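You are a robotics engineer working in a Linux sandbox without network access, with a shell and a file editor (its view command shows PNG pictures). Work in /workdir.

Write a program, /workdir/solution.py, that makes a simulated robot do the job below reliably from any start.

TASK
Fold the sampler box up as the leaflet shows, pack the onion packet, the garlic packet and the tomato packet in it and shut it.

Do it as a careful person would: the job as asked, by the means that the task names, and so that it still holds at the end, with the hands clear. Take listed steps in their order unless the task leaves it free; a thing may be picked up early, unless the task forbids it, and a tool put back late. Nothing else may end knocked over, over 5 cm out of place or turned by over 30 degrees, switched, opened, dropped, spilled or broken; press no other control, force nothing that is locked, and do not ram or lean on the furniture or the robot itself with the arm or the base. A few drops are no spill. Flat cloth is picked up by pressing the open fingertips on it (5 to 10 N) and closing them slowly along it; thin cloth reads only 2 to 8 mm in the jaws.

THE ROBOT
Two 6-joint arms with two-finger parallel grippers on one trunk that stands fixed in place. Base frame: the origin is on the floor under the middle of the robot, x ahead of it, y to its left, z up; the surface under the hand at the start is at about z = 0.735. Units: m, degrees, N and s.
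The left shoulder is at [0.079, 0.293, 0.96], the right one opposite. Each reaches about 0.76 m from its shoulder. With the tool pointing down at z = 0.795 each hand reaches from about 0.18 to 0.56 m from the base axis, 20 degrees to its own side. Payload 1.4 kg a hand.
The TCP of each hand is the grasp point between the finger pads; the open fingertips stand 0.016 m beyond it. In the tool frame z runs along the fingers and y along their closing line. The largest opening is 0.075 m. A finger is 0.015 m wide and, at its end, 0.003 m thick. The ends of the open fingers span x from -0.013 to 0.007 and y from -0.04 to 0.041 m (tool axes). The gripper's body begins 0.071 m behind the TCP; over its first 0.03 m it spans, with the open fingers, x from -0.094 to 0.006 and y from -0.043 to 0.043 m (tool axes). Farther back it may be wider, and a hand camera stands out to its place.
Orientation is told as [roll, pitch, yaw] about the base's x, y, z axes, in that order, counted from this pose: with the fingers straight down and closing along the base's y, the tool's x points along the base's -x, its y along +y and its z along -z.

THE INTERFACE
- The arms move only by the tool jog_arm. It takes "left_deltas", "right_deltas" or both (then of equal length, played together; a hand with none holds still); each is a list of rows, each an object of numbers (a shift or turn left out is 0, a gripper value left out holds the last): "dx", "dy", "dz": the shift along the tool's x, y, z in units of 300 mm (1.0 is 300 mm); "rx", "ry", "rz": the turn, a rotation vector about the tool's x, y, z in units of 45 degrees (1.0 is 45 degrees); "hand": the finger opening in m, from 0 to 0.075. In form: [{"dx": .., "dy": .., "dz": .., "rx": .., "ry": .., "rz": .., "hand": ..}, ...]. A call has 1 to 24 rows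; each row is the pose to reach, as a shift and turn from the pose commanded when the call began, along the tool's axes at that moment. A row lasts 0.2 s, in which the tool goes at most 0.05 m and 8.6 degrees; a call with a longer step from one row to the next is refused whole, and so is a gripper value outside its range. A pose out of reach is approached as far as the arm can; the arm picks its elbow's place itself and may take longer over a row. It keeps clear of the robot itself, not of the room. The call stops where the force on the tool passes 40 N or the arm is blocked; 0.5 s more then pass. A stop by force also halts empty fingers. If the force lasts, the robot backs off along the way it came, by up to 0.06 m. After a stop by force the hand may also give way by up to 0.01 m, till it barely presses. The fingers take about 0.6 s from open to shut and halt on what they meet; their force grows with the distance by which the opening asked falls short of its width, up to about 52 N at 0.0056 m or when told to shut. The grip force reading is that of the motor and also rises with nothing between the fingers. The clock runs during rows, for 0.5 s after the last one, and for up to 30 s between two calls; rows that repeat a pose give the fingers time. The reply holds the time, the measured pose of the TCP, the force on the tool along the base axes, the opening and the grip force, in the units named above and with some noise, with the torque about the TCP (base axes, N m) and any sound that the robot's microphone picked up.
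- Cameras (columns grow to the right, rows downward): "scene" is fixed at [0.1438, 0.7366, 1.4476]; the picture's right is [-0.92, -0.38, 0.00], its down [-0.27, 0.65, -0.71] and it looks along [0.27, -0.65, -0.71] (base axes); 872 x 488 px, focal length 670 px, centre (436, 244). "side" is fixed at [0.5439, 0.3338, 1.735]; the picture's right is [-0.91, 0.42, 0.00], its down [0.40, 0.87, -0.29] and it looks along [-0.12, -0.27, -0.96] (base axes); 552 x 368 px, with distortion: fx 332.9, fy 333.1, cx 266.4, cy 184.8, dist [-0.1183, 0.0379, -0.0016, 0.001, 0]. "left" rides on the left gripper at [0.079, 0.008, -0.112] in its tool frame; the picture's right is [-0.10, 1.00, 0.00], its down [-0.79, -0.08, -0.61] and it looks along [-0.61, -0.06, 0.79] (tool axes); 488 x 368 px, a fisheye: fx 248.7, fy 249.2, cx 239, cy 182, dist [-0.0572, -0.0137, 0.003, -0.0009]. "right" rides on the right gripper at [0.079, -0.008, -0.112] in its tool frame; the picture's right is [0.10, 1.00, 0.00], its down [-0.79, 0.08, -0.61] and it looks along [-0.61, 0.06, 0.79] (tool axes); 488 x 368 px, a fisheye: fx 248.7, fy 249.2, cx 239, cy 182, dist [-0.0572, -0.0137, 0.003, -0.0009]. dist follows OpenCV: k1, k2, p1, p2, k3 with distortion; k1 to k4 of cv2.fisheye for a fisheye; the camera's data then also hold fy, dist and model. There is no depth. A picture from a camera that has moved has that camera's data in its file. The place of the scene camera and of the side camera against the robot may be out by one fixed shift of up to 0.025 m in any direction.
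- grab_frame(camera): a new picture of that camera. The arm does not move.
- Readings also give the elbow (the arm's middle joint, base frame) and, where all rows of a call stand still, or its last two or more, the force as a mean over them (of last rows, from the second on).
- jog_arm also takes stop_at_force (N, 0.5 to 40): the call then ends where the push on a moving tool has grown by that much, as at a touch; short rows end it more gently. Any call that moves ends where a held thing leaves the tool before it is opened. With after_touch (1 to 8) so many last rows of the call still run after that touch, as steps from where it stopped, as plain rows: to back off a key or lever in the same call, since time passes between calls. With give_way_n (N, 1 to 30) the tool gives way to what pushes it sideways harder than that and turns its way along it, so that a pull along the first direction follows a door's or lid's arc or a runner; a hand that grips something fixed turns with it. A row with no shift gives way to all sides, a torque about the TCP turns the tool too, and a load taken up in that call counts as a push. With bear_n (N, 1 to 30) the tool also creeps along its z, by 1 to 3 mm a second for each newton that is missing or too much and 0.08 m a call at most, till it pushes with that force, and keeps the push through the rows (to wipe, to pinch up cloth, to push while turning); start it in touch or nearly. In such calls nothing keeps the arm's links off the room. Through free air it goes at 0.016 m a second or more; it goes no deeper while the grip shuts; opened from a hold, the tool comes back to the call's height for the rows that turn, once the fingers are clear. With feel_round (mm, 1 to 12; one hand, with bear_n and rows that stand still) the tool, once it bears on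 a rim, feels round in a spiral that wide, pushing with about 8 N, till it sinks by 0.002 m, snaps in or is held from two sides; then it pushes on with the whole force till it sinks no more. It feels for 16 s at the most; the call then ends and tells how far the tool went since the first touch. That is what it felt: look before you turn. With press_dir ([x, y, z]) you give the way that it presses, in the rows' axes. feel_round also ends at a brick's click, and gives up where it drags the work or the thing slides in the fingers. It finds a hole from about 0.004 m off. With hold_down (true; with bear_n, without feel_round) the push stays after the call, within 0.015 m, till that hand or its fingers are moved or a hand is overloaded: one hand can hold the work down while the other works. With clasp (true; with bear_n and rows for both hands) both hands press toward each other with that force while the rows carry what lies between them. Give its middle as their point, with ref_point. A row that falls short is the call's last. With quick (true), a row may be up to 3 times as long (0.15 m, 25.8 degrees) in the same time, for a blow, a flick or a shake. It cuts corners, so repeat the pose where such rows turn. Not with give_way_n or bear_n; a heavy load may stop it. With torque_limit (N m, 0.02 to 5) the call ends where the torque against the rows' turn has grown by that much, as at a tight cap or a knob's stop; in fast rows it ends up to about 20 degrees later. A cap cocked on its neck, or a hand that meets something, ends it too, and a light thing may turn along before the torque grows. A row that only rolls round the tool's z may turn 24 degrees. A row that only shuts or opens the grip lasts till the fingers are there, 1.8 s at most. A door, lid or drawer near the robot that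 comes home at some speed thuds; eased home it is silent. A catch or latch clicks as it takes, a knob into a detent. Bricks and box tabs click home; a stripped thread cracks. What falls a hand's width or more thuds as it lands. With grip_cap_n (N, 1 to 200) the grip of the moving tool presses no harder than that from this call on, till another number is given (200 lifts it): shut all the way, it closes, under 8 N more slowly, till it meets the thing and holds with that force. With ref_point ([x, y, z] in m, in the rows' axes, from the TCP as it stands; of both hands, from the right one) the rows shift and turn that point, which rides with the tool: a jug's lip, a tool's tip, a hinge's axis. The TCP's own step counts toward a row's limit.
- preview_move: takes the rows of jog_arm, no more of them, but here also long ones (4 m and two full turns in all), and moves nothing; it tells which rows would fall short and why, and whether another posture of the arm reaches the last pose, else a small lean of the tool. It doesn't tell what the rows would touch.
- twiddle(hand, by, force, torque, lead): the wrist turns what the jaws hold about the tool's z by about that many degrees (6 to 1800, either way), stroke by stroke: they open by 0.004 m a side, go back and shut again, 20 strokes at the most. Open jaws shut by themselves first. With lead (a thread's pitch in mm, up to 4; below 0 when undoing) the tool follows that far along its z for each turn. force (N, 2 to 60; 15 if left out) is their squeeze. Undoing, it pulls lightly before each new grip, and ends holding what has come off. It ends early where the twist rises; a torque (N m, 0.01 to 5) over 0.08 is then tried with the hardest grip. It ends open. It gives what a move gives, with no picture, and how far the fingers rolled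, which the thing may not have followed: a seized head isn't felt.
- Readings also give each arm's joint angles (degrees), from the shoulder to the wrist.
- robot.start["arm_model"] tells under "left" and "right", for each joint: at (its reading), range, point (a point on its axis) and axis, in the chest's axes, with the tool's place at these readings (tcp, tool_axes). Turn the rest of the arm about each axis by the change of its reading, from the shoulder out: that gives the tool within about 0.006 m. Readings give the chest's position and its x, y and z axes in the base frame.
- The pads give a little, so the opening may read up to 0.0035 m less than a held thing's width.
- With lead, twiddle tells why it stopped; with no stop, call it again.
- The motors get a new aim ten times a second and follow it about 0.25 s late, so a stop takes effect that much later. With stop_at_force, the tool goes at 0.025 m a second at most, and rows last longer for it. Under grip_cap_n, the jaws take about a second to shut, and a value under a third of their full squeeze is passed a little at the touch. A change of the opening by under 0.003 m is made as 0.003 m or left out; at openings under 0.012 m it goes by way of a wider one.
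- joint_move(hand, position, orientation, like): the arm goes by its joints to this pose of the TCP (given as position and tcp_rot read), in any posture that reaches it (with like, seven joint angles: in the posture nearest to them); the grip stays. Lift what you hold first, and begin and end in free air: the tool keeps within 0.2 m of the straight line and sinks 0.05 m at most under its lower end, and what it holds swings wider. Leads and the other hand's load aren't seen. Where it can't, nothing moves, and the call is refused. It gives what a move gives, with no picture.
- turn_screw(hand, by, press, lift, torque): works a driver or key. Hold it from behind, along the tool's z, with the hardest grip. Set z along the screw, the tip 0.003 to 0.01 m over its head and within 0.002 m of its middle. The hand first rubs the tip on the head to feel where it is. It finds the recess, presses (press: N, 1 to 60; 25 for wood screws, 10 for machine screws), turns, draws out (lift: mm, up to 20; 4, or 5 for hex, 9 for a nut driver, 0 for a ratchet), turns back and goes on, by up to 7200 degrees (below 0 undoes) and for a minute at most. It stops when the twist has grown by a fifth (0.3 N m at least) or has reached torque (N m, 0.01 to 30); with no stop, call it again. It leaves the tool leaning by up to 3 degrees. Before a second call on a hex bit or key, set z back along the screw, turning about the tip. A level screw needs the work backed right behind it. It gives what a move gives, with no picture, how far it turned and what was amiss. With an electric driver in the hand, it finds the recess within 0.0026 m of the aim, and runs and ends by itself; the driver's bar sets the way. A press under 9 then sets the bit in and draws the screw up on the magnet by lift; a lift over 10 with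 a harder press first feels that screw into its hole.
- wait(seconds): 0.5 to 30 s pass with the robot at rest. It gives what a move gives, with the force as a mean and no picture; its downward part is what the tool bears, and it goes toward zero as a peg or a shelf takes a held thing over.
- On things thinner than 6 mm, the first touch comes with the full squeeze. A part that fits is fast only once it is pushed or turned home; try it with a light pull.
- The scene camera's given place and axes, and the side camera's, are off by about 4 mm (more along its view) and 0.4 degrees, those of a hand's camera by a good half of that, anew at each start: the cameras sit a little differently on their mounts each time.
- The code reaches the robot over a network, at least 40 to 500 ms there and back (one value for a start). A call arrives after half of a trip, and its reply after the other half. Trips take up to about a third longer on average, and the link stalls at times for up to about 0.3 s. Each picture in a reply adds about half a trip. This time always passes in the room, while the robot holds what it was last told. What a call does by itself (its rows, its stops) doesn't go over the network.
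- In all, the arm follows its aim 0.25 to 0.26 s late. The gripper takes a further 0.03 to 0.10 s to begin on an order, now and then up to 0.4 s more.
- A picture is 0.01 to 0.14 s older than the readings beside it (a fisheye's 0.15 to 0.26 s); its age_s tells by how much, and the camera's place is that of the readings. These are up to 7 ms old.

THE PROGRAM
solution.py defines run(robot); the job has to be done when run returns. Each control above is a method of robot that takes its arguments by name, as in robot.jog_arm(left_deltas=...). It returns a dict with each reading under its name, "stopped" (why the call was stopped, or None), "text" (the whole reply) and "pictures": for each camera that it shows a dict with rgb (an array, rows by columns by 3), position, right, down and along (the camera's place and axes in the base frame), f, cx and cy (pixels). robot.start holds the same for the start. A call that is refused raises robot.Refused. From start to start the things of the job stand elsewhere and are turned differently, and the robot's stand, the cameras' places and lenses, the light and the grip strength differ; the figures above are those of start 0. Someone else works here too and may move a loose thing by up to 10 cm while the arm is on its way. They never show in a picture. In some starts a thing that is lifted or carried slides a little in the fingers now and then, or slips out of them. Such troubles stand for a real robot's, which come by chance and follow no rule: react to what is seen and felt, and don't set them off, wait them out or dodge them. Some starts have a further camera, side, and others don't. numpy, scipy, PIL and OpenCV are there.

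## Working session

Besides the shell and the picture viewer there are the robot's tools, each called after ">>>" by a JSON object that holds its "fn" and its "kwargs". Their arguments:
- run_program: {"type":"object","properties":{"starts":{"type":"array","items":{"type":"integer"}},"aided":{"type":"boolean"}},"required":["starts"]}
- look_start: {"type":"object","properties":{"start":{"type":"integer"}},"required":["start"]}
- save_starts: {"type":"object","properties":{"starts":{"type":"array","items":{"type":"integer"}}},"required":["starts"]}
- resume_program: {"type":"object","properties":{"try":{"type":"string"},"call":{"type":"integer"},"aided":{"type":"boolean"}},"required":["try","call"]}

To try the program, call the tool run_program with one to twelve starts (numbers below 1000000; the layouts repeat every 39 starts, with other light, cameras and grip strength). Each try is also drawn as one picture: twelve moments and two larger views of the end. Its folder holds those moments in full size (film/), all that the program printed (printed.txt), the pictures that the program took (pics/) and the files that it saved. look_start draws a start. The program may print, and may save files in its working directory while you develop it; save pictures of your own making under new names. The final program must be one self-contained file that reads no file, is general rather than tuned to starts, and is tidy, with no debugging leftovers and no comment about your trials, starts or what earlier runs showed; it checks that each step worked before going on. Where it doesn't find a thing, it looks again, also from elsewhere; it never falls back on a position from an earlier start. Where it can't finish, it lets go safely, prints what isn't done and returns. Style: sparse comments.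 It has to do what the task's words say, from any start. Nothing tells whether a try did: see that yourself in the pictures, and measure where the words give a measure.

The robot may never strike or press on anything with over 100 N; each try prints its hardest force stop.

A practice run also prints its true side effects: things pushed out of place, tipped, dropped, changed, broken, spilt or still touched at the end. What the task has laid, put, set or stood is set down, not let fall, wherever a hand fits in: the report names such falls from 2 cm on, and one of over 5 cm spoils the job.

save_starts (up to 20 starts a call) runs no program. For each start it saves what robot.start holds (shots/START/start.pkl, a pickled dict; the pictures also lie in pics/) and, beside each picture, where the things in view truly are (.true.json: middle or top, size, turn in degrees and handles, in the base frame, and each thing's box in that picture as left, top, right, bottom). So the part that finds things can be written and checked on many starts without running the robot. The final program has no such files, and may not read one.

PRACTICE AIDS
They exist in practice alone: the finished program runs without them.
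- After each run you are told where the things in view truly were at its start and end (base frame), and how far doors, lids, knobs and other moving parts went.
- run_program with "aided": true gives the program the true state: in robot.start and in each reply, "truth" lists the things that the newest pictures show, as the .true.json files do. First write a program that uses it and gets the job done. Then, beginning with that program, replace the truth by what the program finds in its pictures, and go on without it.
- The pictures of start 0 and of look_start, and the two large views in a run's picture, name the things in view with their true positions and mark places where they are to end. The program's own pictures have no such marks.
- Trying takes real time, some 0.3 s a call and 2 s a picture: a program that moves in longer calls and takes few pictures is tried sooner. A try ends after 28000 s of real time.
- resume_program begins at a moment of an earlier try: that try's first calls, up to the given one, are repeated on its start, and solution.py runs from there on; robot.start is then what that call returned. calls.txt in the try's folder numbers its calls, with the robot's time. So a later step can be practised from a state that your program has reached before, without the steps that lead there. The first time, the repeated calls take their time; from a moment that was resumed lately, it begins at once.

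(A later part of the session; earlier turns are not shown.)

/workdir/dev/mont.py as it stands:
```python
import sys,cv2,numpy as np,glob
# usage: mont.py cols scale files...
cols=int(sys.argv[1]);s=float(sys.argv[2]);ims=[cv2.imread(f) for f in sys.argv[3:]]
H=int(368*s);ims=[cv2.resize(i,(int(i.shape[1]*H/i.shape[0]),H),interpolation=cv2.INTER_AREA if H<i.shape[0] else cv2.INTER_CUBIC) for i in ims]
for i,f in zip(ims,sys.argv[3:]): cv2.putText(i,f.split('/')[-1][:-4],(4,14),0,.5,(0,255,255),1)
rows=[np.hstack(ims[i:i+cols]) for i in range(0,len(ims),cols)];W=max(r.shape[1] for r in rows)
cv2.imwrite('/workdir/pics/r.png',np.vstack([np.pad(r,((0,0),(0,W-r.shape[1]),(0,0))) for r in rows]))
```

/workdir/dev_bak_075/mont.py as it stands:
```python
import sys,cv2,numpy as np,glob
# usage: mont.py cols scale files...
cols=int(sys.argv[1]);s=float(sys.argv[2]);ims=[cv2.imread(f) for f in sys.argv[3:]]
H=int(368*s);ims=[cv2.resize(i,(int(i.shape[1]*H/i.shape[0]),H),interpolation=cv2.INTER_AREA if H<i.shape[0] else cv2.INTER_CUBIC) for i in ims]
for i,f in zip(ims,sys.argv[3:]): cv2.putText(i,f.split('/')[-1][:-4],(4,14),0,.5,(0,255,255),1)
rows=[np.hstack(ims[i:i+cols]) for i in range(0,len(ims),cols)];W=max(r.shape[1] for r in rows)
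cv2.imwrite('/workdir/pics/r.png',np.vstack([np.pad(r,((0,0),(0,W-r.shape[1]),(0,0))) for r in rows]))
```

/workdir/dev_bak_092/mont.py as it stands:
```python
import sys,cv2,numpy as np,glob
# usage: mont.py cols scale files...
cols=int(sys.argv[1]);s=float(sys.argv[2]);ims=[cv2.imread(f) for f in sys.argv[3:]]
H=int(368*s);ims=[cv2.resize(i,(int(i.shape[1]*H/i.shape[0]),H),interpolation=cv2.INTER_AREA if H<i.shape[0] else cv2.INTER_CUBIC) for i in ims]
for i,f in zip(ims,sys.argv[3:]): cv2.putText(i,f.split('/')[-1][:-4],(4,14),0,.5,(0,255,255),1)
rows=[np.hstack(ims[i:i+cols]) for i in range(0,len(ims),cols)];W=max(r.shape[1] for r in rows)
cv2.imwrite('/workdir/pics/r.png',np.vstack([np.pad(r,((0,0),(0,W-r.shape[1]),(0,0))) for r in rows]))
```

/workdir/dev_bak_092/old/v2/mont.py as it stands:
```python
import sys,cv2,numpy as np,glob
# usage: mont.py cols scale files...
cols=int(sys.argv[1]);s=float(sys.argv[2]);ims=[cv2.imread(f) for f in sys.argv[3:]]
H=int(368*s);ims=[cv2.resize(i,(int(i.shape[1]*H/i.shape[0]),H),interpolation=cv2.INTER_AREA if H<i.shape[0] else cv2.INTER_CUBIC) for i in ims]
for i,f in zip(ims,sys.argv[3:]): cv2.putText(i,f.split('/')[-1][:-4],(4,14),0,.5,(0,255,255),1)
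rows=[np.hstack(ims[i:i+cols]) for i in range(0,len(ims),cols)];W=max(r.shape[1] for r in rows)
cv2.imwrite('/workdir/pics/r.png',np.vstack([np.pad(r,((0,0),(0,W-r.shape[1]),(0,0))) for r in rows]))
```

```bash
cd /workdir; cmp solution.py final_097.py && echo same; for s in 8231 30327; do ls runs/098_start$s/pics/*.png | awk -F/ '{print $NF}' | sort -n | tail -n 26 | tr '\n' ' '; echo; tail -n 75 runs/098_start$s/calls.txt | awk '{printf "%s %s %s | ", $1,$2,$4}'; echo; done; f=""; for s in 8231 30327; do f="$f $(ls runs/098_start$s/pics/*.png | grep -E '_(left|right)' | awk -F/ '{print $NF}' | sort -n | tail -n 12 | sed "s#^#runs/098_start$s/pics/#")"; done; python3 dev/mont.py 4 0.8 $f
```

```text
same
1172_left.png 1175_left.png 1178_right.png 1186_right.png 1187_scene.png 1194_left.png 1195_right.png 1198_left.png 1199_right.png 1200_scene.png 1201_side.png 1204_left.png 1207_left.png 1208_scene.png 1226_left.png 1227_right.png 1231_left.png 1232_right.png 1233_scene.png 1234_side.png 1235_left.png 1236_right.png 1239_left.png 1240_right.png 1241_scene.png 1242_side.png 
1133 1875.0 preview_move | 1134 1878.4 jog_arm | 1135 1878.7 grab_frame | 1136 1879.8 preview_move | 1137 1881.2 jog_arm | 1138 1881.5 grab_frame | 1139 1882.6 preview_move | 1140 1885.8 jog_arm | 1141 1886.2 grab_frame | 1142 1888.1 jog_arm | 1143 1890.0 jog_arm | 1144 1893.7 jog_arm | 1145 1895.0 wait | 1146 1897.5 jog_arm | 1147 1897.9 preview_move | 1148 1902.5 jog_arm | 1149 1902.9 grab_frame | 1150 1903.3 grab_frame | 1151 1904.0 preview_move | 1152 1905.6 jog_arm | 1153 1907.2 jog_arm | 1154 1908.9 jog_arm | 1155 1912.2 jog_arm | 1156 1913.6 jog_arm | 1157 1913.9 grab_frame | 1158 1914.4 grab_frame | 1159 1915.2 preview_move | 1160 1918.4 jog_arm | 1161 1918.7 grab_frame | 1162 1919.2 grab_frame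 | 1163 1919.7 grab_frame | 1164 1920.2 grab_frame | 1165 1921.3 preview_move | 1166 1925.9 jog_arm | 1167 1926.3 grab_frame | 1168 1928.3 preview_move | 1169 1934.2 jog_arm | 1170 1934.5 grab_frame | 1171 1935.0 grab_frame | 1172 1935.7 preview_move | 1173 1937.6 jog_arm | 1174 1939.6 jog_arm | 1175 1941.7 jog_arm | 1176 1947.3 jog_arm | 1177 1949.6 jog_arm | 1178 1951.0 jog_arm | 1179 1953.7 jog_arm | 1180 1956.7 jog_arm | 1181 1960.0 jog_arm | 1182 1961.2 jog_arm | 1183 1962.5 jog_arm | 1184 1963.7 jog_arm | 1185 1967.0 jog_arm | 1186 1968.8 wait | 1187 1972.3 jog_arm | 1188 1974.1 jog_arm | 1189 1974.5 grab_frame | 1190 1975.0 grab_frame | 1191 1975.6 preview_move | 1192 1981.3 jog_arm | 1193 1982.7 jog_arm | 1194 1983.0 grab_frame | 1195 1983.5 grab_frame | 1196 1984.0 grab_frame | 1197 1984.5 grab_frame | 1198 1993.3 grab_frame | 1199 1993.8 grab_frame | 1200 1994.5 preview_move | 1201 1996.5 jog_arm | 1202 1996.8 grab_frame | 1203 1997.3 grab_frame | 1204 1997.8 grab_frame | 1205 1998.3 grab_frame | 1206 2001.2 preview_move | 1207 2006.0 jog_arm | 
1321_left.png 1322_right.png 1323_scene.png 1324_side.png 1327_left.png 1328_scene.png 1348_left.png 1349_right.png 1352_left.png 1353_right.png 1354_scene.png 1355_side.png 1359_left.png 1360_scene.png 1382_left.png 1383_right.png 1386_left.png 1387_right.png 1388_scene.png 1389_side.png 1390_left.png 1391_right.png 1394_left.png 1395_right.png 1396_scene.png 1397_side.png 
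1291 2019.4 preview_move | 1292 2024.7 jog_arm | 1293 2024.9 grab_frame | 1294 2025.2 grab_frame | 1295 2025.6 preview_move | 1296 2027.3 jog_arm | 1297 2029.2 jog_arm | 1298 2031.1 jog_arm | 1299 2033.6 jog_arm | 1300 2034.9 jog_arm | 1301 2036.0 jog_arm | 1302 2037.1 jog_arm | 1303 2038.3 jog_arm | 1304 2040.6 jog_arm | 1305 2043.2 jog_arm | 1306 2044.2 jog_arm | 1307 2045.4 jog_arm | 1308 2048.3 jog_arm | 1309 2049.4 jog_arm | 1310 2052.5 jog_arm | 1311 2054.2 wait | 1312 2057.5 jog_arm | 1313 2059.2 jog_arm | 1314 2059.3 grab_frame | 1315 2059.6 grab_frame | 1316 2060.1 preview_move | 1317 2064.2 jog_arm | 1318 2064.4 grab_frame | 1319 2064.6 grab_frame | 1320 2064.9 grab_frame | 1321 2065.2 grab_frame | 1322 2075.2 preview_move | 1323 2080.6 jog_arm | 1324 2081.5 jog_arm | 1325 2081.7 grab_frame | 1326 2082.0 grab_frame | 1327 2082.4 preview_move | 1328 2084.1 jog_arm | 1329 2086.0 jog_arm | 1330 2087.9 jog_arm | 1331 2090.4 jog_arm | 1332 2091.7 jog_arm | 1333 2092.8 jog_arm | 1334 2093.9 jog_arm | 1335 2096.2 jog_arm | 1336 2098.7 jog_arm | 1337 2099.9 jog_arm | 1338 2101.0 jog_arm | 1339 2103.9 jog_arm | 1340 2105.0 jog_arm | 1341 2106.1 jog_arm | 1342 2107.1 jog_arm | 1343 2108.2 jog_arm | 1344 2111.3 jog_arm | 1345 2113.0 wait | 1346 2116.3 jog_arm | 1347 2118.0 jog_arm | 1348 2118.2 grab_frame | 1349 2118.5 grab_frame | 1350 2118.9 preview_move | 1351 2123.0 jog_arm | 1352 2123.2 grab_frame | 1353 2123.5 grab_frame | 1354 2123.8 grab_frame | 1355 2124.0 grab_frame | 1356 2132.6 grab_frame | 1357 2132.8 grab_frame | 1358 2133.3 preview_move | 1359 2135.8 jog_arm | 1360 2136.0 grab_frame | 1361 2136.2 grab_frame | 1362 2136.5 grab_frame | 1363 2136.8 grab_frame | 1364 2139.2 preview_move | 1365 2142.8 jog_arm | 
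```

View /workdir/pics/r.png

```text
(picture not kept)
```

```bash
cd /workdir/dev; cat b_box.py
```

```text
# ---------------------------------------------------------------- the box

HALF = 0.0015
SIDES = {'left': -1, 'right': 1}
FRONT = ['inner wall', 'wall top', 'front wall']
STANDING = FRONT + ['left front ear', 'right front ear', 'left side', 'right side']


class Panel:
    """A convex piece of the blank. Box axes: x to its right side, y to its lid, origin in the floor's middle."""

    def __init__(self, outline, parent=None, hinge=(0, 0), out=(0, 1)):
        V = np.array(outline, float) / 1000
        if np.sum(V[:, 0] * np.roll(V[:, 1], -1) - V[:, 1] * np.roll(V[:, 0], -1)) < 0:
            V = V[::-1]
        self.V = np.c_[V, np.zeros(len(V))]
        self.normals = np.cross(unit(np.roll(self.V, -1, 0) - self.V), EZ)
        self.bounds = (self.normals * self.V).sum(1)
        self.parent, self.hinge, self.out = parent, mm(*hinge, 0), np.array([*out, 0.0])
        self.axis = np.cross(self.out, EZ)
        self.depth = ((self.V - self.hinge) @ self.out).max()
        points, normals = [], []
        for a, b, n in zip(self.V, np.roll(self.V, -1, 0), self.normals):
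            count = int(np.linalg.norm(b - a) / 0.005)
            points += [a + (b - a) * (k + 0.5) / count for k in range(count)]
            normals += [n] * count
        self.rim, self.rim_normals = np.array(points), np.array(normals)
        grid = np.mgrid[-0.15:0.15:0.012, -0.18:0.29:0.012, 0:1].reshape(3, -1).T
        self.cloud = np.vstack([self.V, self.rim, grid[self.outside(grid) < -0.004]])

    def outside(self, P):
        return (P @ self.normals.T - self.bounds).max(-1)


def both(half):
    return half + [(-x, y) for x, y in half[::-1]]


def blank():
    panels = {
        'floor': Panel(both([(96.5, -69), (96.5, 69)])),
        'front wall': Panel(both([(96.5, -116), (96.5, -69)]), 'floor', (0, -69), (0, -1)),
        'wall top': Panel(both([(94, -123), (94, -116)]), 'front wall', (0, -116), (0, -1)),
        'inner wall': Panel(both([(91, -168), (93.5, -123)]), 'wall top', (0, -123), (0, -1)),
        'back wall': Panel(both([(96.5, 69), (96.5, 116)]), 'floor', (0, 69)),
        'lid': Panel(both([(92.3, 116), (92.3, 244)]), 'back wall', (0, 116)),
        'lid flap': Panel(both([(86.5, 244), (76, 282.5)]), 'lid', (0, 244)),
    }
    for side, s in SIDES.items():
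        def add(name, outline, parent, hinge, out):
            panels[side + name] = Panel([(s * x, y) for x, y in outline], parent, (s * hinge[0], hinge[1]), (s * out[0], out[1]))
        add(' side', [(96.5, -65.7), (143.5, -65.7), (143.5, 65.7), (96.5, 65.7)], 'floor', (96.5, 0), (1, 0))
        add(' front ear', [(99.5, -65.7), (141.5, -65.7), (141.5, -105), (131, -125), (99.5, -125)], side + ' side', (120, -65.7), (0, -1))
        add(' back ear', [(99.5, 65.7), (141.5, 65.7), (141.5, 99), (131, 119), (99.5, 119)], side + ' side', (120, 65.7), (0, 1))
        add(' lid wing', [(92.3, 237), (131, 221), (131, 165), (122, 147), (112, 135), (103, 127), (92.3, 122)], 'lid', (92.3, 190), (1, 0))
    return panels


PANELS = blank()
NAMES = list(PANELS)
RIM = np.vstack([p.rim for p in PANELS.values()])
RIM_NORMALS = np.vstack([p.rim_normals for p in PANELS.values()])
RIM_OWNER = np.concatenate([[i] * len(p.rim) for i, p in enumerate(PANELS.values())])
TABS = (np.abs(np.abs(RIM[:, 0]) - 0.0525) < 0.018) & (RIM[:, 1] < -0.1679)
RIM[TABS, 1] -= 0.003


def lineage(name):
    return [] if name is None else [name] + lineage(PANELS[name].parent)


MOVED_BY = {n: np.array([n in lineage(m) for m in NAMES]) for n in NAMES}


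class Box:
    """Where the box lies and how far each crease is bent, in degrees."""

    def __init__(self, T, angles=None):
        self.T, self.angles = T, dict(angles or dict.fromkeys(NAMES[1:], 0.0))
        self.frames = {'floor': T}
        for name in NAMES[1:]:
            p = PANELS[name]
            self.frames[name] = self.frames[p.parent] @ about(p.hinge, p.axis, self.angles[name])
        self.stack = np.array([self.frames[n] for n in NAMES])

    @staticmethod
    def lying(x, y, yaw, angles=None):
        return Box(pose(rot(EZ, yaw), (x, y, TABLE + HALF)), angles)

    @property
    def place(self):
        return np.array([*self.T[:2, 3], np.degrees(np.arctan2(self.T[1, 0], self.T[0, 0]))])

    @property
    def home(self):
        """The same box at the origin, where strokes are laid out."""
        return Box.lying(0, 0, 0, self.angles)

    def slope(self, name):
        return sum(self.angles.get(n, 0) for n in lineage(name))

    def bent(self, changes):
        return Box(self.T, {**self.angles, **changes})

    def crease(self, name):
        """Axes at a crease, fixed to the parent: x along it, y out over the unbent panel, z up from it."""
        p = PANELS[name]
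        return self.frames[p.parent] @ pose(np.column_stack([p.axis, p.out, EZ]), p.hinge)

    def cloud(self, names=NAMES):
        return np.vstack([carry(self.frames[n], PANELS[n].cloud) for n in names])

    def cast(self, eye, P):
        """How far beyond each point the ray from the eye meets each panel, inf for a miss."""
        rays = P - eye
        length = np.linalg.norm(rays, axis=1)
        hits = np.full((len(NAMES), len(P)), np.inf)
        for i, name in enumerate(NAMES):
            F = self.frames[name]
            o, d = (eye - F[:3, 3]) @ F[:3, :3], rays @ F[:3, :3]
            s = -o[2] / np.where(np.abs(d[:, 2]) < 1e-9, 1e-9, d[:, 2])
            met = (s > 0) & (PANELS[name].outside(o + s[:, None] * d) < 0.0005)
            hits[i, met] = ((s - 1) * length)[met]
        return hits


# ---------------------------------------------------------------- seeing the box

class Edges:
    """The edges of the box that a camera should see, and what its picture has across them."""

    def __init__(self, cam, box, only=None):
        pick = np.ones(len(RIM), bool) if only is None else only[RIM_OWNER]
        owner, eye = RIM_OWNER[pick], cam.T[:3, 3]
        F = box.stack[owner]
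        P = np.einsum('nij,nj->ni', F[:, :3, :3], RIM[pick]) + F[:, :3, 3]
        out, face = np.einsum('nij,nj->ni', F[:, :3, :3], RIM_NORMALS[pick]), F[:, :3, 2]
        along = np.cross(face, out)
        across = unit(np.cross(along, P - eye))
        across *= np.sign((across * out).sum(1))[:, None]
        P = P + face * (HALF * np.sign((across * face).sum(1)))[:, None]
        far = np.linalg.norm(P - eye, axis=1)
        u = cam.project(P)
        t = cam.project(P + along * 1e-3) - u
        n = unit(t[:, ::-1] * [1, -1])
        n *= np.sign(((cam.project(P + across * 1e-3) - u) * n).sum(1))[:, None]
        step = across * np.maximum(far * 3.5 / cam.lens['f'], 0.004)[:, None]
        hits = box.cast(eye, np.vstack([P, P + step, P - step])).reshape(len(NAMES), 3, -1)
        front, behind, beneath = np.where(np.arange(len(NAMES))[:, None, None] == owner, np.inf, hits).min(0)
        stepped, borrowed = (np.isfinite(depth) & (depth > 0.012) for depth in (behind, beneath))
        keep = (front > -0.004) & cam.inside(u) & np.where(np.isinf(behind), ~borrowed, stepped & (P[:, 2] > TABLE + 0.01))
        keep &= np.linalg.norm(t, axis=1) > 0.2 * cam.lens['f'] * 1e-3 / far
        self.cam, self.P, self.u, self.n = cam, P[keep], u[keep], n[keep]
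        self.owner, self.free = owner[keep], np.isinf(behind)[keep]

    def search(self, reach):
        """For each edge point the offset in pixels of the best edge within reach, its strength, and if it is in view."""
        s = np.arange(-reach - 1.5, reach + 1.6, 0.5)
        at = self.u[:, None] + s[None, :, None] * self.n[:, None]
        warm, light, plain = (map_coordinates(layer, [at[..., 1], at[..., 0]], order=1) for layer in self.cam.layers())
        clear = np.minimum(plain[:, :-6], plain[:, 6:]) > 0.5
        colour = (warm[:, 1:-5] - warm[:, 5:-1]) / 0.2
        shade = np.abs(light[:, 2:-4] - light[:, 4:-2]) / 0.1 * (np.minimum(warm[:, :-6], warm[:, 6:]) > self.cam.neutral + 0.25)
        response = np.where(self.free[:, None], colour, shade) * clear
        best = (response * (1 - 0.3 * (s[3:-3] / (reach + 1)) ** 2)).argmax(1)
        rows, k = np.arange(len(best)), np.clip(best, 1, response.shape[1] - 2)
        a, b, c = response[rows, k - 1], response[rows, k], response[rows, k + 1]
        fine = np.clip(0.5 * (a - c) / np.minimum(a - 2 * b + c, -1e-6), -1, 1)
        return s[3:-3][k] + 0.5 * fine, response[rows, best], clear[:, clear.shape[1] // 2]

    def rates(self):
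        """Pixels across each edge per metre of motion of its point."""
        return np.stack([((self.cam.project(self.P + e * 1e-4) - self.u) * self.n).sum(1) / 1e-4 for e in np.eye(3)], 1)


def support(cams, box, only=None, reach=1.5):
    """Evidence for a state of the box: edges found where they should be, less those missing in plain view."""
    found = seen = 0
    for cam in cams:
        edges = Edges(cam, box, only)
        if len(edges.u):
            _, strength, clear = edges.search(reach)
            weight = np.where(edges.free, 1, 0.6) * clear
            found, seen = found + (weight * np.clip(strength, 0, 1)).sum(), seen + weight.sum()
    return found, seen


def fit(cams, box, loose=(), reaches=(8, 5, 3, 2), only=None, sway=(0.002, 0.007), arms=()):
    """Refine the box's place and its loose creases, and the joint offsets and camera seats of `arms`.
    Each camera may also be out by about `sway` (m, rad), and is put right."""
    n = 3 + len(loose)
    spread = [0.02, 0.02, 0.12] + [0.2] * len(loose)
    for cam in cams:
        spread += np.repeat((0.015, 0.007) if cam.arm is None and arms else sway, 3).tolist()
    spread += ([0.03] * 6 + [0.002] * 3 + [0.004] * 3) * len(arms)
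    prior, total = 1 / np.array(spread) ** 2, np.zeros(len(spread))
    twists, first = np.zeros((len(cams), 6, len(prior))), n + 6 * len(cams)
    for i, cam in enumerate(cams):
        twists[i, :, n + 6 * i:n + 6 * i + 6] = np.eye(6)
        if cam.arm in arms:
            (T, J), k = cam.arm.fk(cam.q + cam.arm.offset, True), first + 12 * arms.index(cam.arm)
            R = T[:3, :3]
            twists[i, :, k:k + 12] = np.c_[J, np.block([[R, R @ skew(cam.mount[:3, 3])], [0 * R, R]])]
    for reach in reaches:
        rows, offsets, weights = [], [], []
        for cam, twist in zip(cams, twists):
            edges = Edges(cam, box, only)
            if not len(edges.u):
                continue
            offset, strength, _ = edges.search(reach)
            g = edges.rates()
            A = -np.c_[g, np.cross(edges.P - cam.pivot(), g)] @ twist
            A[:, :2], A[:, 2] = g[:, :2], (g * np.cross(EZ, edges.P - box.T[:3, 3])).sum(1)
            for k, name in enumerate(loose):
                C = box.crease(name)
                A[:, 3 + k] = (g * np.cross(C[:3, 0], edges.P - C[:3, 3])).sum(1) * MOVED_BY[name][edges.owner]
            rows.append(A)
            offsets.append(offset)
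            weights.append((strength > 0.5) * np.where(edges.free, 1, 0.25))
        if not rows:
            break
        A, y, w0 = np.vstack(rows), np.concatenate(offsets), np.concatenate(weights)
        w = w0
        for scale in np.geomspace(reach, max(0.7, reach / 5), 6):
            x = np.linalg.solve(A.T @ (A * w[:, None]) + np.diag(prior), A.T @ (w * y) - prior * total)
            w = w0 / (1 + ((y - A @ x) / scale) ** 2) ** 2
        total += x
        angles = {**box.angles, **{name: box.angles[name] + np.degrees(x[3 + k]) for k, name in enumerate(loose)}}
        box = Box.lying(*(box.place + [x[0], x[1], np.degrees(x[2])]), angles)
        for cam, twist in zip(cams, twists):
            d, p = twist @ x, cam.pivot()
            cam.T = pose(expm(d[3:]), p + d[:3] - expm(d[3:]) @ p) @ cam.T
    for i, arm in enumerate(arms):
        d = total[first + 12 * i:first + 12 * i + 12]
        p = next(cam.mount[:3, 3] for cam in cams if cam.arm is arm)
        arm.offset, arm.seat = arm.offset + d[:6], pose(expm(d[9:]), p + d[6:9] - expm(d[9:]) @ p) @ arm.seat
    return box


def evidence(cams, box, name, reach):
    found, seen = support(cams, box, MOVED_BY[name], reach)
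    return found - 0.45 * seen


def trials(name, spans):
    """Angles to try for a crease. A wall and what hangs on it are tried together, the two creases of its top as one."""
    child = {'back wall': 'lid', 'front wall': 'wall top'}.get(name)
    if child not in spans:
        return [{name: angle} for angle in np.arange(*spans[name], 2.5)]
    pairs = [(a, slope - a) for a in np.arange(*spans[name], 6) for slope in np.arange(-12, 270, 3 if child == 'lid' else 6)]
    return [{name: a, **({child: b} if child == 'lid' else rolled(b))} for a, b in pairs if spans[child][0] <= b <= spans[child][1]]


def rolled(bend):
    top = min(bend, max(50, bend / 2))
    return {'wall top': top, 'inner wall': bend - top}


def best_fit(cams, boxes, *how):
    """Of several guesses at the box, the one that fits best, and the cameras as they were put right for it."""
    fits = []
    for box in boxes:
        views = [copy.copy(cam) for cam in cams]
        fits.append((fit(views, box, *how), views))
    return max(fits, key=lambda f: evidence(f[1], f[0], 'floor', 1.5))


def agreement(cams, box):
    found, seen = support(cams, box)
    return found / (seen + 20)


def read_box(cams, box, spans):
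    """The share of its edges that are found, and the box, with the creases in `spans` anywhere between their limits."""
    still = np.array([not set(lineage(name)) & set(spans) for name in NAMES])
    (box, cams), done = best_fit(cams, [box], (), (24, 16, 10, 6, 4, 3, 2), still), set()
    for name in spans:
        if name not in done:
            tried = sorted(trials(name, spans), key=lambda angles: -evidence(cams, box.bent(angles), name, 3))
            loose = list(tried[0])[:2]
            box, cams = best_fit(cams, [box.bent(angles) for angles in tried[:4 * len(loose)]], loose, (6, 4, 3, 2))
            done |= set(tried[0])
    return agreement(cams, box), box


class Plan:
    """The table top as seen from above, 4 mm to the cell."""
    CELL, X0, Y0 = 0.004, -0.05, -0.75
    X, Y = np.meshgrid(X0 + CELL * np.arange(260), Y0 + CELL * np.arange(400), indexing='ij')
    POINTS = np.stack([X, Y, 0 * X + TABLE], -1)

    @classmethod
    def cells(cls, P):
        return (np.asarray(P)[..., :2] - [cls.X0, cls.Y0]) / cls.CELL


def locate(cams, box, yaws, radius):
    """Coarse search for the card's outline within a radius of where the box is thought to be."""
    maps = []
    for cam in cams:
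        valid, warm = cam.sample(Plan.POINTS, cam.layers()[0])
        maps.append(np.pad(np.clip((warm - cam.neutral - 0.33) / 0.12, -1, 1) * valid, 90).astype(np.float32))
    near = np.hypot(Plan.X - box.T[0, 3], Plan.Y - box.T[1, 3]) < radius
    best = (-np.inf, box)
    for yaw in yaws:
        tried, score = Box.lying(*box.place[:2], yaw, box.angles), 0
        for cam, brown in zip(cams, maps):
            eye, shape = cam.T[:3, 3], np.zeros((181, 181), np.uint8)
            for name in NAMES:
                V = carry(tried.frames[name], PANELS[name].V)
                V = eye + (V - eye) * ((eye[2] - TABLE) / np.maximum(eye[2] - V[:, 2], 0.03))[:, None]
                cv2.fillConvexPoly(shape, np.int32(((V - tried.T[:3, 3])[:, 1::-1] / Plan.CELL + 90) * 16), 1, shift=4)
            ring = cv2.dilate(shape, np.ones((11, 11), np.uint8)) - shape
            score = score + cv2.matchTemplate(brown, shape.astype(np.float32) - 1.5 * ring.astype(np.float32), cv2.TM_CCORR) / shape.sum()
        i = np.unravel_index(np.where(near, score, -9).argmax(), near.shape)
        if score[i] > best[0]:
            best = (score[i], Box.lying(Plan.X[i], Plan.Y[i], yaw, box.angles))
    return best[1]
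```

```bash
cd /workdir/dev; cat d_moves.py
```

```text
# ---------------------------------------------------------------- strokes
# A stroke is a list of Legs. It is laid out for a box at the origin, and begins and ends in free air.

class Leg(list):
    """Ways that are run in one go. `rest`: seconds to stay after them; `finds`: the range in which the opening must
    then lie; `unless(rig, arm)`: whether to leave them out; `firm`: press harder, by up to that many newtons, or
    softer, until the hand is where it should be."""

    def __init__(self, ways, rest=0, finds=None, unless=None, firm=0, **options):
        super().__init__(ways)
        self.rest, self.finds, self.unless, self.firm, self.options = rest, finds, unless, firm, options


def leaning(frame, yaw, out=0, side=0):
    """Tool axes for fingers that point down a frame's z, with the hand leaning toward its y and its x."""
    turn = np.radians(yaw)
    return frame[:3, :3] @ axes([-np.tan(np.radians(side)), -np.tan(np.radians(out)), -1], [np.cos(turn), np.sin(turn), 0])


def tipped(R, point, local=TIP):
    return pose(R, point - R @ local)


def standing(R, point, jaw=0.0):
    """Tool pose with the fingertips over a point and the lowest of them at its height."""
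    T = tipped(R, point)
    return shifted(T, EZ * (point[2] - carry(T, skin(jaw))[..., 2].min(-1))[..., None])


def touching(R, point, direction, jaw=0.0, finger=0):
    """Tool pose at which a fingertip, or both, coming along a direction meet a point."""
    tips = skin(jaw, finger)[skin(jaw, finger)[:, 2] > 0.01] @ R.T
    weights = np.exp((tips @ direction - (tips @ direction).max()) / 0.0005)
    return pose(R, point - weights @ tips / weights.sum())


def fingertip(jaw, finger):
    return TIP + EY * finger * jaw / 2


class Nip:
    """One fingertip stands on the card behind a crease while the other finger draws the panel up toward it."""

    def __init__(self, box, name, R, spot, stand):
        self.box, self.name, self.R, self.stand = box, name, R, stand
        self.C = box.crease(name)
        self.finger, self.foot = -int(np.sign(R[:, 1] @ self.C[:3, 1])), carry(self.C, [spot, -stand, HALF])

    def way(self, jaw, lean, angle, down, inward=0, lift=0, **more):
        jaw = round(min(jaw, 0.075), 4)
        tip = fingertip(jaw, self.finger)
        T = tipped(rot(self.C[:3, 0], lean) @ self.R, self.foot, tip)
        T[2, 3] += self.foot[2] - carry(T, skin(jaw, self.finger))[:, 2].min()
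        force = -down * EZ - inward * self.C[:3, 1]
        return Way(T, jaw, force, self.box.bent({self.name: angle}), tip, torque=self.C[:3, 0] * lift * jaw, **more)

    def stroke(self, lean, lift, legs):
        angle, last, tip = self.box.angles[self.name], legs[-1][-1], fingertip(0.075, self.finger)
        touch = self.way(0.075, lean, angle, 3, 0, 0.4 * lift, speed=0.015)
        opened = Way(tipped(last.T[:3, :3], carry(last.T, last.at), tip), 0.075, -6 * EZ, last.box, tip)
        return [Leg([touch.free(0.014 * EZ)], speed=0.1), Leg([touch, self.way(0.075, lean, angle, 14, 0, 1.5 * lift)], speed=0.08), *legs,
                Leg([opened, touch.but(torque=0, speed=None), touch.free(0.014 * EZ)], speed=0.1, turn=50, squeeze=200)]


def break_crease(box, name, R, spot):
    """A lying panel is caught by its edge, and rises as the hand leans over."""
    depth, long = PANELS[name].depth, name in ('lid flap', 'inner wall')
    nip, ways = Nip(box, name, R, spot, 0.066 - depth), []
    catch = [nip.way(0.066, -2.6, 0, 14, 2, -5, order=0.057), nip.way(0.066, -2.6, 0, 22, 5, -4, order=0.054)]
    for angle, share in ((5, 0.6), (15, 1), (25, 0.8), (35, 0.3), (43, 0.1)):
        x, z = nip.stand + depth * np.cos(np.radians(angle)), depth * np.sin(np.radians(angle)) - 2 * HALF
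        ways.append(nip.way(np.hypot(x, z), np.degrees(np.arctan2(z, x)), angle, 21 - angle / 12, 5, share * (7 if long else 4.5), order=0.054))
    return nip.stroke(-2.3, -3.3, [Leg(catch, squeeze=15 if long else 12, closing=0.015), Leg(ways, turn=18)])


def fold_over(box, name, R, spot, top, lean=0.66):
    """The pad gets behind a raised panel, and the closing jaws lay it over unless its edge would jam on the pad."""
    depth, rest, long = PANELS[name].depth, np.radians(box.angles[name]), name in ('lid flap', 'inner wall')
    first = np.interp(box.angles[name], [35, 80], [-0.04, 0.25])
    stand = min(0.05, (0.069 - depth * np.cos(rest - first)) / np.cos(first))
    last = np.arcsin(min(lean, 0.62 * depth / stand))
    nip, grasp, ways = Nip(box, name, R, spot, stand), depth * np.sin(rest - first) - stand * np.sin(first), []
    for lean in np.linspace(first, last, 5):
        across = np.arcsin(min(0.9, (grasp + stand * np.sin(lean)) / depth))
        jaw = stand * np.cos(lean) + depth * np.cos(across)
        ways.append(nip.way(jaw, np.degrees(lean), np.degrees(lean + across), 18, 2.5, 1, order=jaw - 0.006))
    legs = [Leg(ways, speed=0.05, turn=20, squeeze=11 if long else 8, closing=0.03)]
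    if across > 0.93:
        angle = np.radians(top)
        jaw = (HALF + stand * np.sin(angle) + 0.0035 * np.cos(angle)) / np.sin(angle - last) - 0.001
        final = nip.way(jaw, np.degrees(last), top, 17, 2.5) if stand > 0.8 * depth else ways[-1].but(order=jaw)
        legs.append(Leg([final], rest=3, squeeze=16 if long else 12, closing=0.03))
    return nip.stroke(np.degrees(first), -1.0 * (first < 0), legs)


def nips(stroke, box, name, *more):
    C = box.crease(name)
    return [((side / 40) ** 2 + abs(spot) * 3, stroke(box, name, leaning(C, yaw, 0, side), spot, *more))
            for yaw in (0, 180) for side in (0, -12, 12, -24, 24) for spot in ((0,) if 'wing' in name else (0, -0.025, 0.025))]


def grasp(box, name, point, tilt, flip):
    """Tool pose that has a panel between the pads at a point of the blank, the fingers tilted off the panel's way down."""
    panel = PANELS[name]
    down = -(PANELS[panel.parent] if 'ear' in name else panel).out
    along = rot(EZ, tilt) @ down
    return box.frames[name] @ pose(axes(along, flip * np.cross(EZ, along)), mm(*point, 0))


def leading(ways, jaws, squeeze, back=(), **options):
    """Take a panel at the first Way, lead it through the others and then through `back`, and let go."""
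    def gripping(ways):
        return [way.but(jaw=0.003, order=0) for way in ways]

    def above(way, distance):
        return way.free(distance * unit(EZ - way.T[:3, 1] * way.T[2, 1]))
    first, last = ways[0].free().but(jaw=jaws[0]), [*ways, *back][-1].free().but(jaw=jaws[1])
    return [Leg([above(first, 0.04)], speed=0.1), Leg([first]), Leg(gripping([first]), 1, (0.001, 0.014), squeeze=squeeze),
            Leg(gripping(ways[1:]), 1 if back else 0, **options), *([Leg(gripping(back))] if back else []),
            Leg([last, last, above(last, 0.035)], speed=0.1, squeeze=200)]


def twist_ear(box, name, radius, tilts, flip, top):
    side, s, f = PANELS[name].parent, np.sign(PANELS[name].hinge[0]), PANELS[name].out[1]
    ways, states = [], np.linspace((87, box.angles[name], tilts[0]), (87, top, tilts[1]), 9)
    states[0, 0] = max(box.angles[side], 76)
    for lean, angle, tilt in states:
        bent = box.bent({side: lean, name: angle})
        ways.append(Way(grasp(bent, name, (s * 129, f * (65.7 + radius)), s * f * tilt, flip), box=bent))
    ways[0].box = box
    return leading(ways, (0.036, 0.022), 15, [w for w in ways[::-1] if w.box.angles[name] > 0.6 * top - 5])


def push_ear(box, name, R, top):
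    """Closed fingers lead an ear round its crease, and back again until it is at rest."""
    side, s, f = PANELS[name].parent, np.sign(PANELS[name].hinge[0]), PANELS[name].out[1]
    finger = (skin(0) - TIP) @ R.T
    finger = finger[finger[:, 2] < 0.024]
    middle = finger[finger[:, 2] > 0.018].mean(0) * [1, 1, 0]

    def way(angle, off=0.0):
        bent = box.bent({side: np.interp(angle, [0, 60, 120], [max(box.angles[side], 80), 88, 87]), name: angle})
        F = bent.frames[name]
        point, n = carry(F, mm(s * 130, f * 101, -1.5)), unit(-F[:3, 2] * [1, 1, 0])
        point[2] = TABLE + 0.024
        return Way(tipped(R, point - middle + n * (off - ((finger - middle) @ n).min())), box=bent)
    rest = box.angles[name]
    start, end = way(rest, 0.012), way(0.6 * top - 5, 0.008)
    return [Leg([start.free(0.035 * EZ)], speed=0.1), Leg([start]), Leg([way(a) for a in np.linspace(rest, top, 9)], 1, speed=0.05),
            Leg([way(a) for a in np.linspace(top, 0.6 * top - 5, 4)[1:-1]] + [end, end.free(0.035 * EZ)], speed=0.08)]


def lift_front(box, spot, tilt, flip, upright):
    """The raised inner wall is gripped and carried along until the front wall stands."""
    def way(front, slope, push):
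        bent = box.bent({'front wall': front, 'wall top': slope - front, 'inner wall': 0})
        T, F = grasp(bent, 'inner wall', (spot, -155), tilt, flip), bent.frames['front wall']
        return Way(T, force=F[:3, 2] * push, box=bent, at=carry(inv(T) @ F, mm(spot, -116, 0)))
    start = box.angles['front wall']
    ways = [way(front, np.interp(front, [start, start + 20], [max(box.slope('inner wall'), 70), upright]), 5 * (front > start))
            for front in np.linspace(start, 90, 8)]
    return leading(ways, (0.05, 0.035), 25, [way(50, upright - 15, 0)], speed=0.05)


def hanging(box):
    return box.slope('inner wall') - box.angles['front wall'] > 80


def roll_front(box, spot, side, yaw):
    """One finger pushes the inner wall up, over and down; then the jaws close on both walls and draw the tabs down.
    Where the inner wall already hangs over, the other finger first pushes the front wall up, and in the end the hand
    tips along the wall until its heel presses on the wall's top."""
    C = box.crease('front wall')
    finger, heel = -int(np.sign(leaning(C, yaw)[:, 1] @ C[:3, 1])), -np.sign(leaning(C, yaw)[0, 0])
    spot -= 42 * heel * hanging(box)

    def way(front, top, inner, radius, lean, jaw=None, inward=0, down=0, off=0, **more):
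        bent = box.bent({'front wall': front, 'wall top': top, 'inner wall': inner})
        point = carry(bent.frames['inner wall'], mm(spot, -123 - radius, -1.5 - off))
        jaw = round(point[1] + 0.0705, 4) if jaw is None else jaw
        R, tip = rot(C[:3, 0], -lean) @ leaning(C, yaw, 0, side), fingertip(jaw, finger)
        return Way(tipped(R, point, tip), jaw, inward * EY - down * EZ, bent, tip, **more)

    def shove(front, lean, jaw=0.075):
        bent = box.bent({'front wall': front})
        R, tip = rot(C[:3, 0], -lean) @ leaning(C, yaw, 0, side), fingertip(jaw, -finger)
        return Way(tipped(R, carry(bent.frames['front wall'], mm(spot, -106, -2.5)), tip), jaw, 4 * EY, bent, tip)

    def heeled(z, force, order, tilt=31):
        T = tipped(rot(EY, heel * tilt) @ leaning(C, yaw), mm(heel * 77, -65.5, z + 11) + TABLE * EZ, HEEL)
        return Way(T, 0.01, -force * EZ, box.bent(dict.fromkeys(NAMES, 0)), HEEL, order=order)

    def closed(rig, arm):
        return 0.004 < arm.opening < 0.012

    def clicked(rig, arm):
        return rig.clicks
    front, top, wide = box.angles['front wall'], box.slope('inner wall') - box.angles['front wall'], 0 if hanging(box) else 0.012
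    over = [way(89, 92, 10, 32, 5, 0.048 + wide, 1, 6), way(89, 95, 22, 32, 3, 0.045 + wide, 0, 6), way(89, 95, 36, 32, 0, 0.045 + wide, -2, 6)]
    down = [way(89, 96, 52, 32, 0, 0.04 + wide / 2, -4, 5), way(89, 96, 60, 33, 0, 0.035, -4, 5)]
    high, middle, low = (way(90, 90, 90, radius, 0, order=0) for radius in (32, 37, 42))
    lower = [leg for w in (middle, low) for leg in (Leg([w.but(force=-13 * EZ), w], unless=closed, squeeze=7), Leg([w], 1, unless=closed, squeeze=200))]
    clear, drawn = way(90, 90, 90, 33, 0, 0.03, off=10), low.but(force=-23 * EZ)
    if hanging(box):
        start, lean = shove(front, 30).free(-0.018 * EY), np.interp(top, [80, 120], [36, 22])
        up = [shove(front, 30), shove(max(front, 70), 30), shove(89, lean), shove(89, lean, 0.055)]
        over = [w for w in over if w.box.slope('inner wall') > top + 98] or over[-1:]
        end = [Leg([high], 0, (0.004, 0.014)), Leg([high.but(order=0.009), heeled(63, 2, 0.009, 27), heeled(57, 3, 0.009)], turn=20),
               *(Leg([heeled(57, 3, 0)] * 5 + [heeled(57, 3, order)] * 4 + [heeled(55, force, order)], 1, unless=clicked, speed=0.03)
                 for order, force in ((0.0097, 22), (0.0092, 27), (0.0095, 27))), Leg([heeled(57, 0, 0.0095)])]
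        clear = heeled(57, 0, None).but(jaw=0.026)
    else:
        start = way(front, top, 0, 22, 26, 0.05, off=24)
        up = [way(front, top, 0, 22, 26, 0.05), way(max(front + 4, 62), top + 8, 2, 22, 22, 0.05, 1), way(80, max(top + 12, 50), 5, 24, 16, 0.05, 1.5, 1),
              way(88, max(top + 14, 62), 6, 28, 10, 0.055, 1.5, 3), way(89, max(top + 16, 75), 9, 32, 7, 0.06, 1.5, 4)]
        end = [Leg([drawn], 1, (0.004, 0.014), squeeze=11), Leg([low, low.but(order=0.009), high.but(order=0.009)], unless=clicked, squeeze=200),
               Leg([high], 1, unless=clicked), Leg([drawn], 1, unless=clicked, squeeze=13), Leg([low])]
    return [Leg([start.free(0.04 * EZ)], speed=0.1), Leg([start]), Leg(up, speed=0.04), Leg(over, firm=4, speed=0.04),
            Leg(down, firm=4, speed=0.04), Leg([way(90, 96, 60, 33, 0, None, -1, 1, order=0)], 1, speed=0.03, squeeze=14, closing=0.03),
            Leg([high], 0.5, speed=0.03, squeeze=28), Leg([high] * 4, 1, squeeze=200), *lower, *end,
            Leg([clear, clear, clear.free(0.045 * EZ)], speed=0.1, squeeze=200)]


def press(box, R, point, force):
    way = Way(standing(R, point + TABLE * EZ), box=box)
    return [Leg([way.free(0.015 * EZ)], speed=0.1), Leg([way.but(force=-3 * EZ, speed=0.015)]), Leg([way.but(force=-force * EZ)], 0.5),
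            Leg([way, way.free(0.02 * EZ)])]


def lift_lid(box, name, top, tilts, flip):
    """The lid is lifted by a wing, and the back wall with it."""
    s, ways = np.sign(PANELS[name].hinge[0]), []
    for angle, tilt in np.linspace((box.angles['back wall'], tilts[0]), (top, tilts[1]), 10):
        bent = box.bent({'back wall': angle})
        ways.append(Way(grasp(bent, name, (s * 120, 193), s * tilt, flip), force=2 * bent.frames['lid'][:3, 2], box=bent))
    return leading(ways, (0.04, 0.035), 15, [w.free() for w in ways[::-1] if w.box.angles['back wall'] > 0.55 * top - 9])


def behind_lid(box, R, spot, back, lid, push=0.0, off=0.0, jaw=0.0, **more):
    """The foremost finger bears on the lid from behind: on its far edge, and farther down its face as it leans over."""
    bent, finger = box.bent({'back wall': back, 'lid': lid}), -int(np.sign(R[1, 1])) if jaw else 0
    F, P, tip = bent.frames['lid'], skin(jaw, finger) @ R.T, fingertip(jaw, finger)
    if back + lid > 80:
        point = carry(F, mm(spot, np.interp(back + lid, [105, 145] if lid < 40 else [100, 128], [209, 175]), -1.5) - off * EZ)
        return Way(touching(R, point, F[:3, 2], jaw, finger), jaw, push * F[:3, 2], bent, tip, **more)
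    edge = carry(F, mm(spot, 244, -1.5))
    T = tipped(R, edge, tip)
    T[1:3, 3] = edge[1] + off - P[P[:, 2] < P[:, 2].min() + 0.035, 1].min(), max(edge[2] - 0.035, TABLE + 0.01) - P[:, 2].min()
    return Way(T, jaw, -push * EY, bent, tip, **more)


def push_back(box, R, spot):
    """Closed fingers push the lid on until the back wall stands."""
    back, lid = box.angles['back wall'], box.angles['lid']
    start, end = behind_lid(box, R, spot, back, lid, off=0.036), behind_lid(box, R, spot, 42, 5, off=0.025)
    return [Leg([start.free(0.045 * EZ)], speed=0.1), Leg([start]),
            Leg([behind_lid(box, R, spot, b, l, 2) for b, l in np.linspace((back, lid), (90, 16), 8)], 1.5, speed=0.05),
            Leg([behind_lid(box, R, spot, b, 8) for b in (80, 66, 52)] + [end, end.free(0.045 * EZ)])]


def drag(box, R, point, shifts):
    """The card follows a pressing fingertip by about four fifths of its way."""
    first = Way(standing(R, point + TABLE * EZ), box=box)
    ways = [Way(shifted(first.T, d / 0.8), 0, 4 * unit(shifts[-1]) - 13 * EZ, Box(shifted(box.T, d), box.angles)) for d in shifts[1:]]
    return [Leg([first.free(0.015 * EZ)], speed=0.1), Leg([first.but(force=-3 * EZ, speed=0.015), first.but(force=-13 * EZ)]),
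            Leg(ways, speed=0.05), Leg([ways[-1].free(), ways[-1].free(0.02 * EZ)])]


def taking(yaw, tilt, skew=0, side=0):
    """Tool pose on a packet, in axes at the middle of its underside with x across it."""
    return standing(rot(EZ, skew) @ rot(EY, side) @ rot(EX, tilt) @ leaning(np.eye(4), yaw), mm(0, 0, 3 - abs(side) / 4), 0.052)


def lay_packet(box, grip, yaw, slot, stacked):
    """The outer packets go down on the floor; the middle one as far as the fingers can follow it between them."""
    def way(x, z):
        return Way(pose(rot(EY, -slot / 7) @ rot(EZ, yaw), mm(x, 8, 3 + z) + TABLE * EZ) @ grip, 0.052, box=box, order=0)
    entry, depth = 0.85 * slot, 19 if stacked else 3 if abs(slot) > 30 else 9
    loose = way(slot, depth + 2).but(jaw=0.056, order=None)
    return [Leg([way(entry, 58)], speed=0.08), Leg([way(entry, 25)]), Leg([way(slot, max(14, depth)), way(slot, depth)], speed=0.03),
            Leg([loose, loose, loose.free(mm(-slot / 12, 0, 48))], speed=0.04)]


def shut_lid(box, spot, side, yaw):
    """One hand lays the lid over, its other finger behind the back wall, and in the end presses it down.
    The second hand backs the box at first; then it bears on the flap and leads it in behind the front wall."""
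    back, lid, flap = (box.angles[name] for name in ('back wall', 'lid', 'lid flap'))
    leans = [20, 36, 42, 36, 24] if lid < 30 else [45, 58, 49, 34, 24]

    def way(back, lid, push, aid=None, jaw=0.075, off=0.0):
        R = leaning(np.eye(4), yaw, np.interp(back + lid, [100, 130, 140, 160, 180], leans), side)
        way = behind_lid(box.bent({'lid flap': 95} if lid > 65 else {}), R, spot, back, lid, push, off, jaw, aid=aid)
        return way.but(force=way.force - 0.85 * aid[2][1] * EY) if aid else way

    def at(y, z):
        return mm(0, y, z) + TABLE * EZ, EY, np.zeros(3)

    def on_flap(lid, flap, push, off=0.0):
        F = box.bent({'back wall': 88, 'lid': lid, 'lid flap': flap}).frames['lid flap']
        return carry(F, mm(0, 271, -1.5 - off)), F[:3, 2], push * F[:3, 2]

    def holding(*aids):
        return [way(88, 64, 2.5, aid, 0.066) for aid in aids]
    if lid < 30:
        over = [way(b, l, 1.5) for b, l in np.linspace((back, lid), (88, max(lid, 2)), 4)] + [way(88, l, 2.5) for l in (12, 24, 36, 50) if l > lid]
        held = way(88, 64, 3)
    else:
        over = [way(b, l, 1.5) for b, l in np.linspace((back, lid), (max(back, 69), 59), 3)]
        over += [way(b, 58, 0, jaw=0.066).but(force=-5 * EY) for b in (74, 82, 90) if b > back]
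        held = way(88, 64, 3, jaw=0.066)
    start, inside, away = way(back, lid, 0, off=0.024 if lid < 30 else 0.016), on_flap(80, 104, 4), at(-100, 72)
    last = way(90, 90, 0, away)
    return [Leg([start.free(0.05 * EZ)], speed=0.1), Leg([start]), Leg(over, speed=0.05), Leg([held], firm=3, speed=0.04),
            Leg(holding(at(-104, 50), at(-104, 100), on_flap(63, flap, 0, 8)), speed=0.1),
            Leg(holding(on_flap(64, flap, 0.5), on_flap(65, flap + 12, 2), on_flap(66, 92, 3.5), on_flap(67, 108, 4)), firm=5, speed=0.03),
            Leg([way(88, 68, 5, on_flap(68, 108, 4), 0.066), way(88, 74, 6, on_flap(74, 108, 4), 0.065), way(88, 80, 7, inside, 0.064)], firm=5, speed=0.02),
            Leg([way(88, 82, 7, at(-68, 58), 0.063), way(88, 86, 7, away), way(88, 92, 9, away)], 1, speed=0.03),
            Leg([last.but(T=shifted(last.T, mm(0, y, z))) for y, z in ((0, 0), (14, 12), (48, 36))], speed=0.04)]
```

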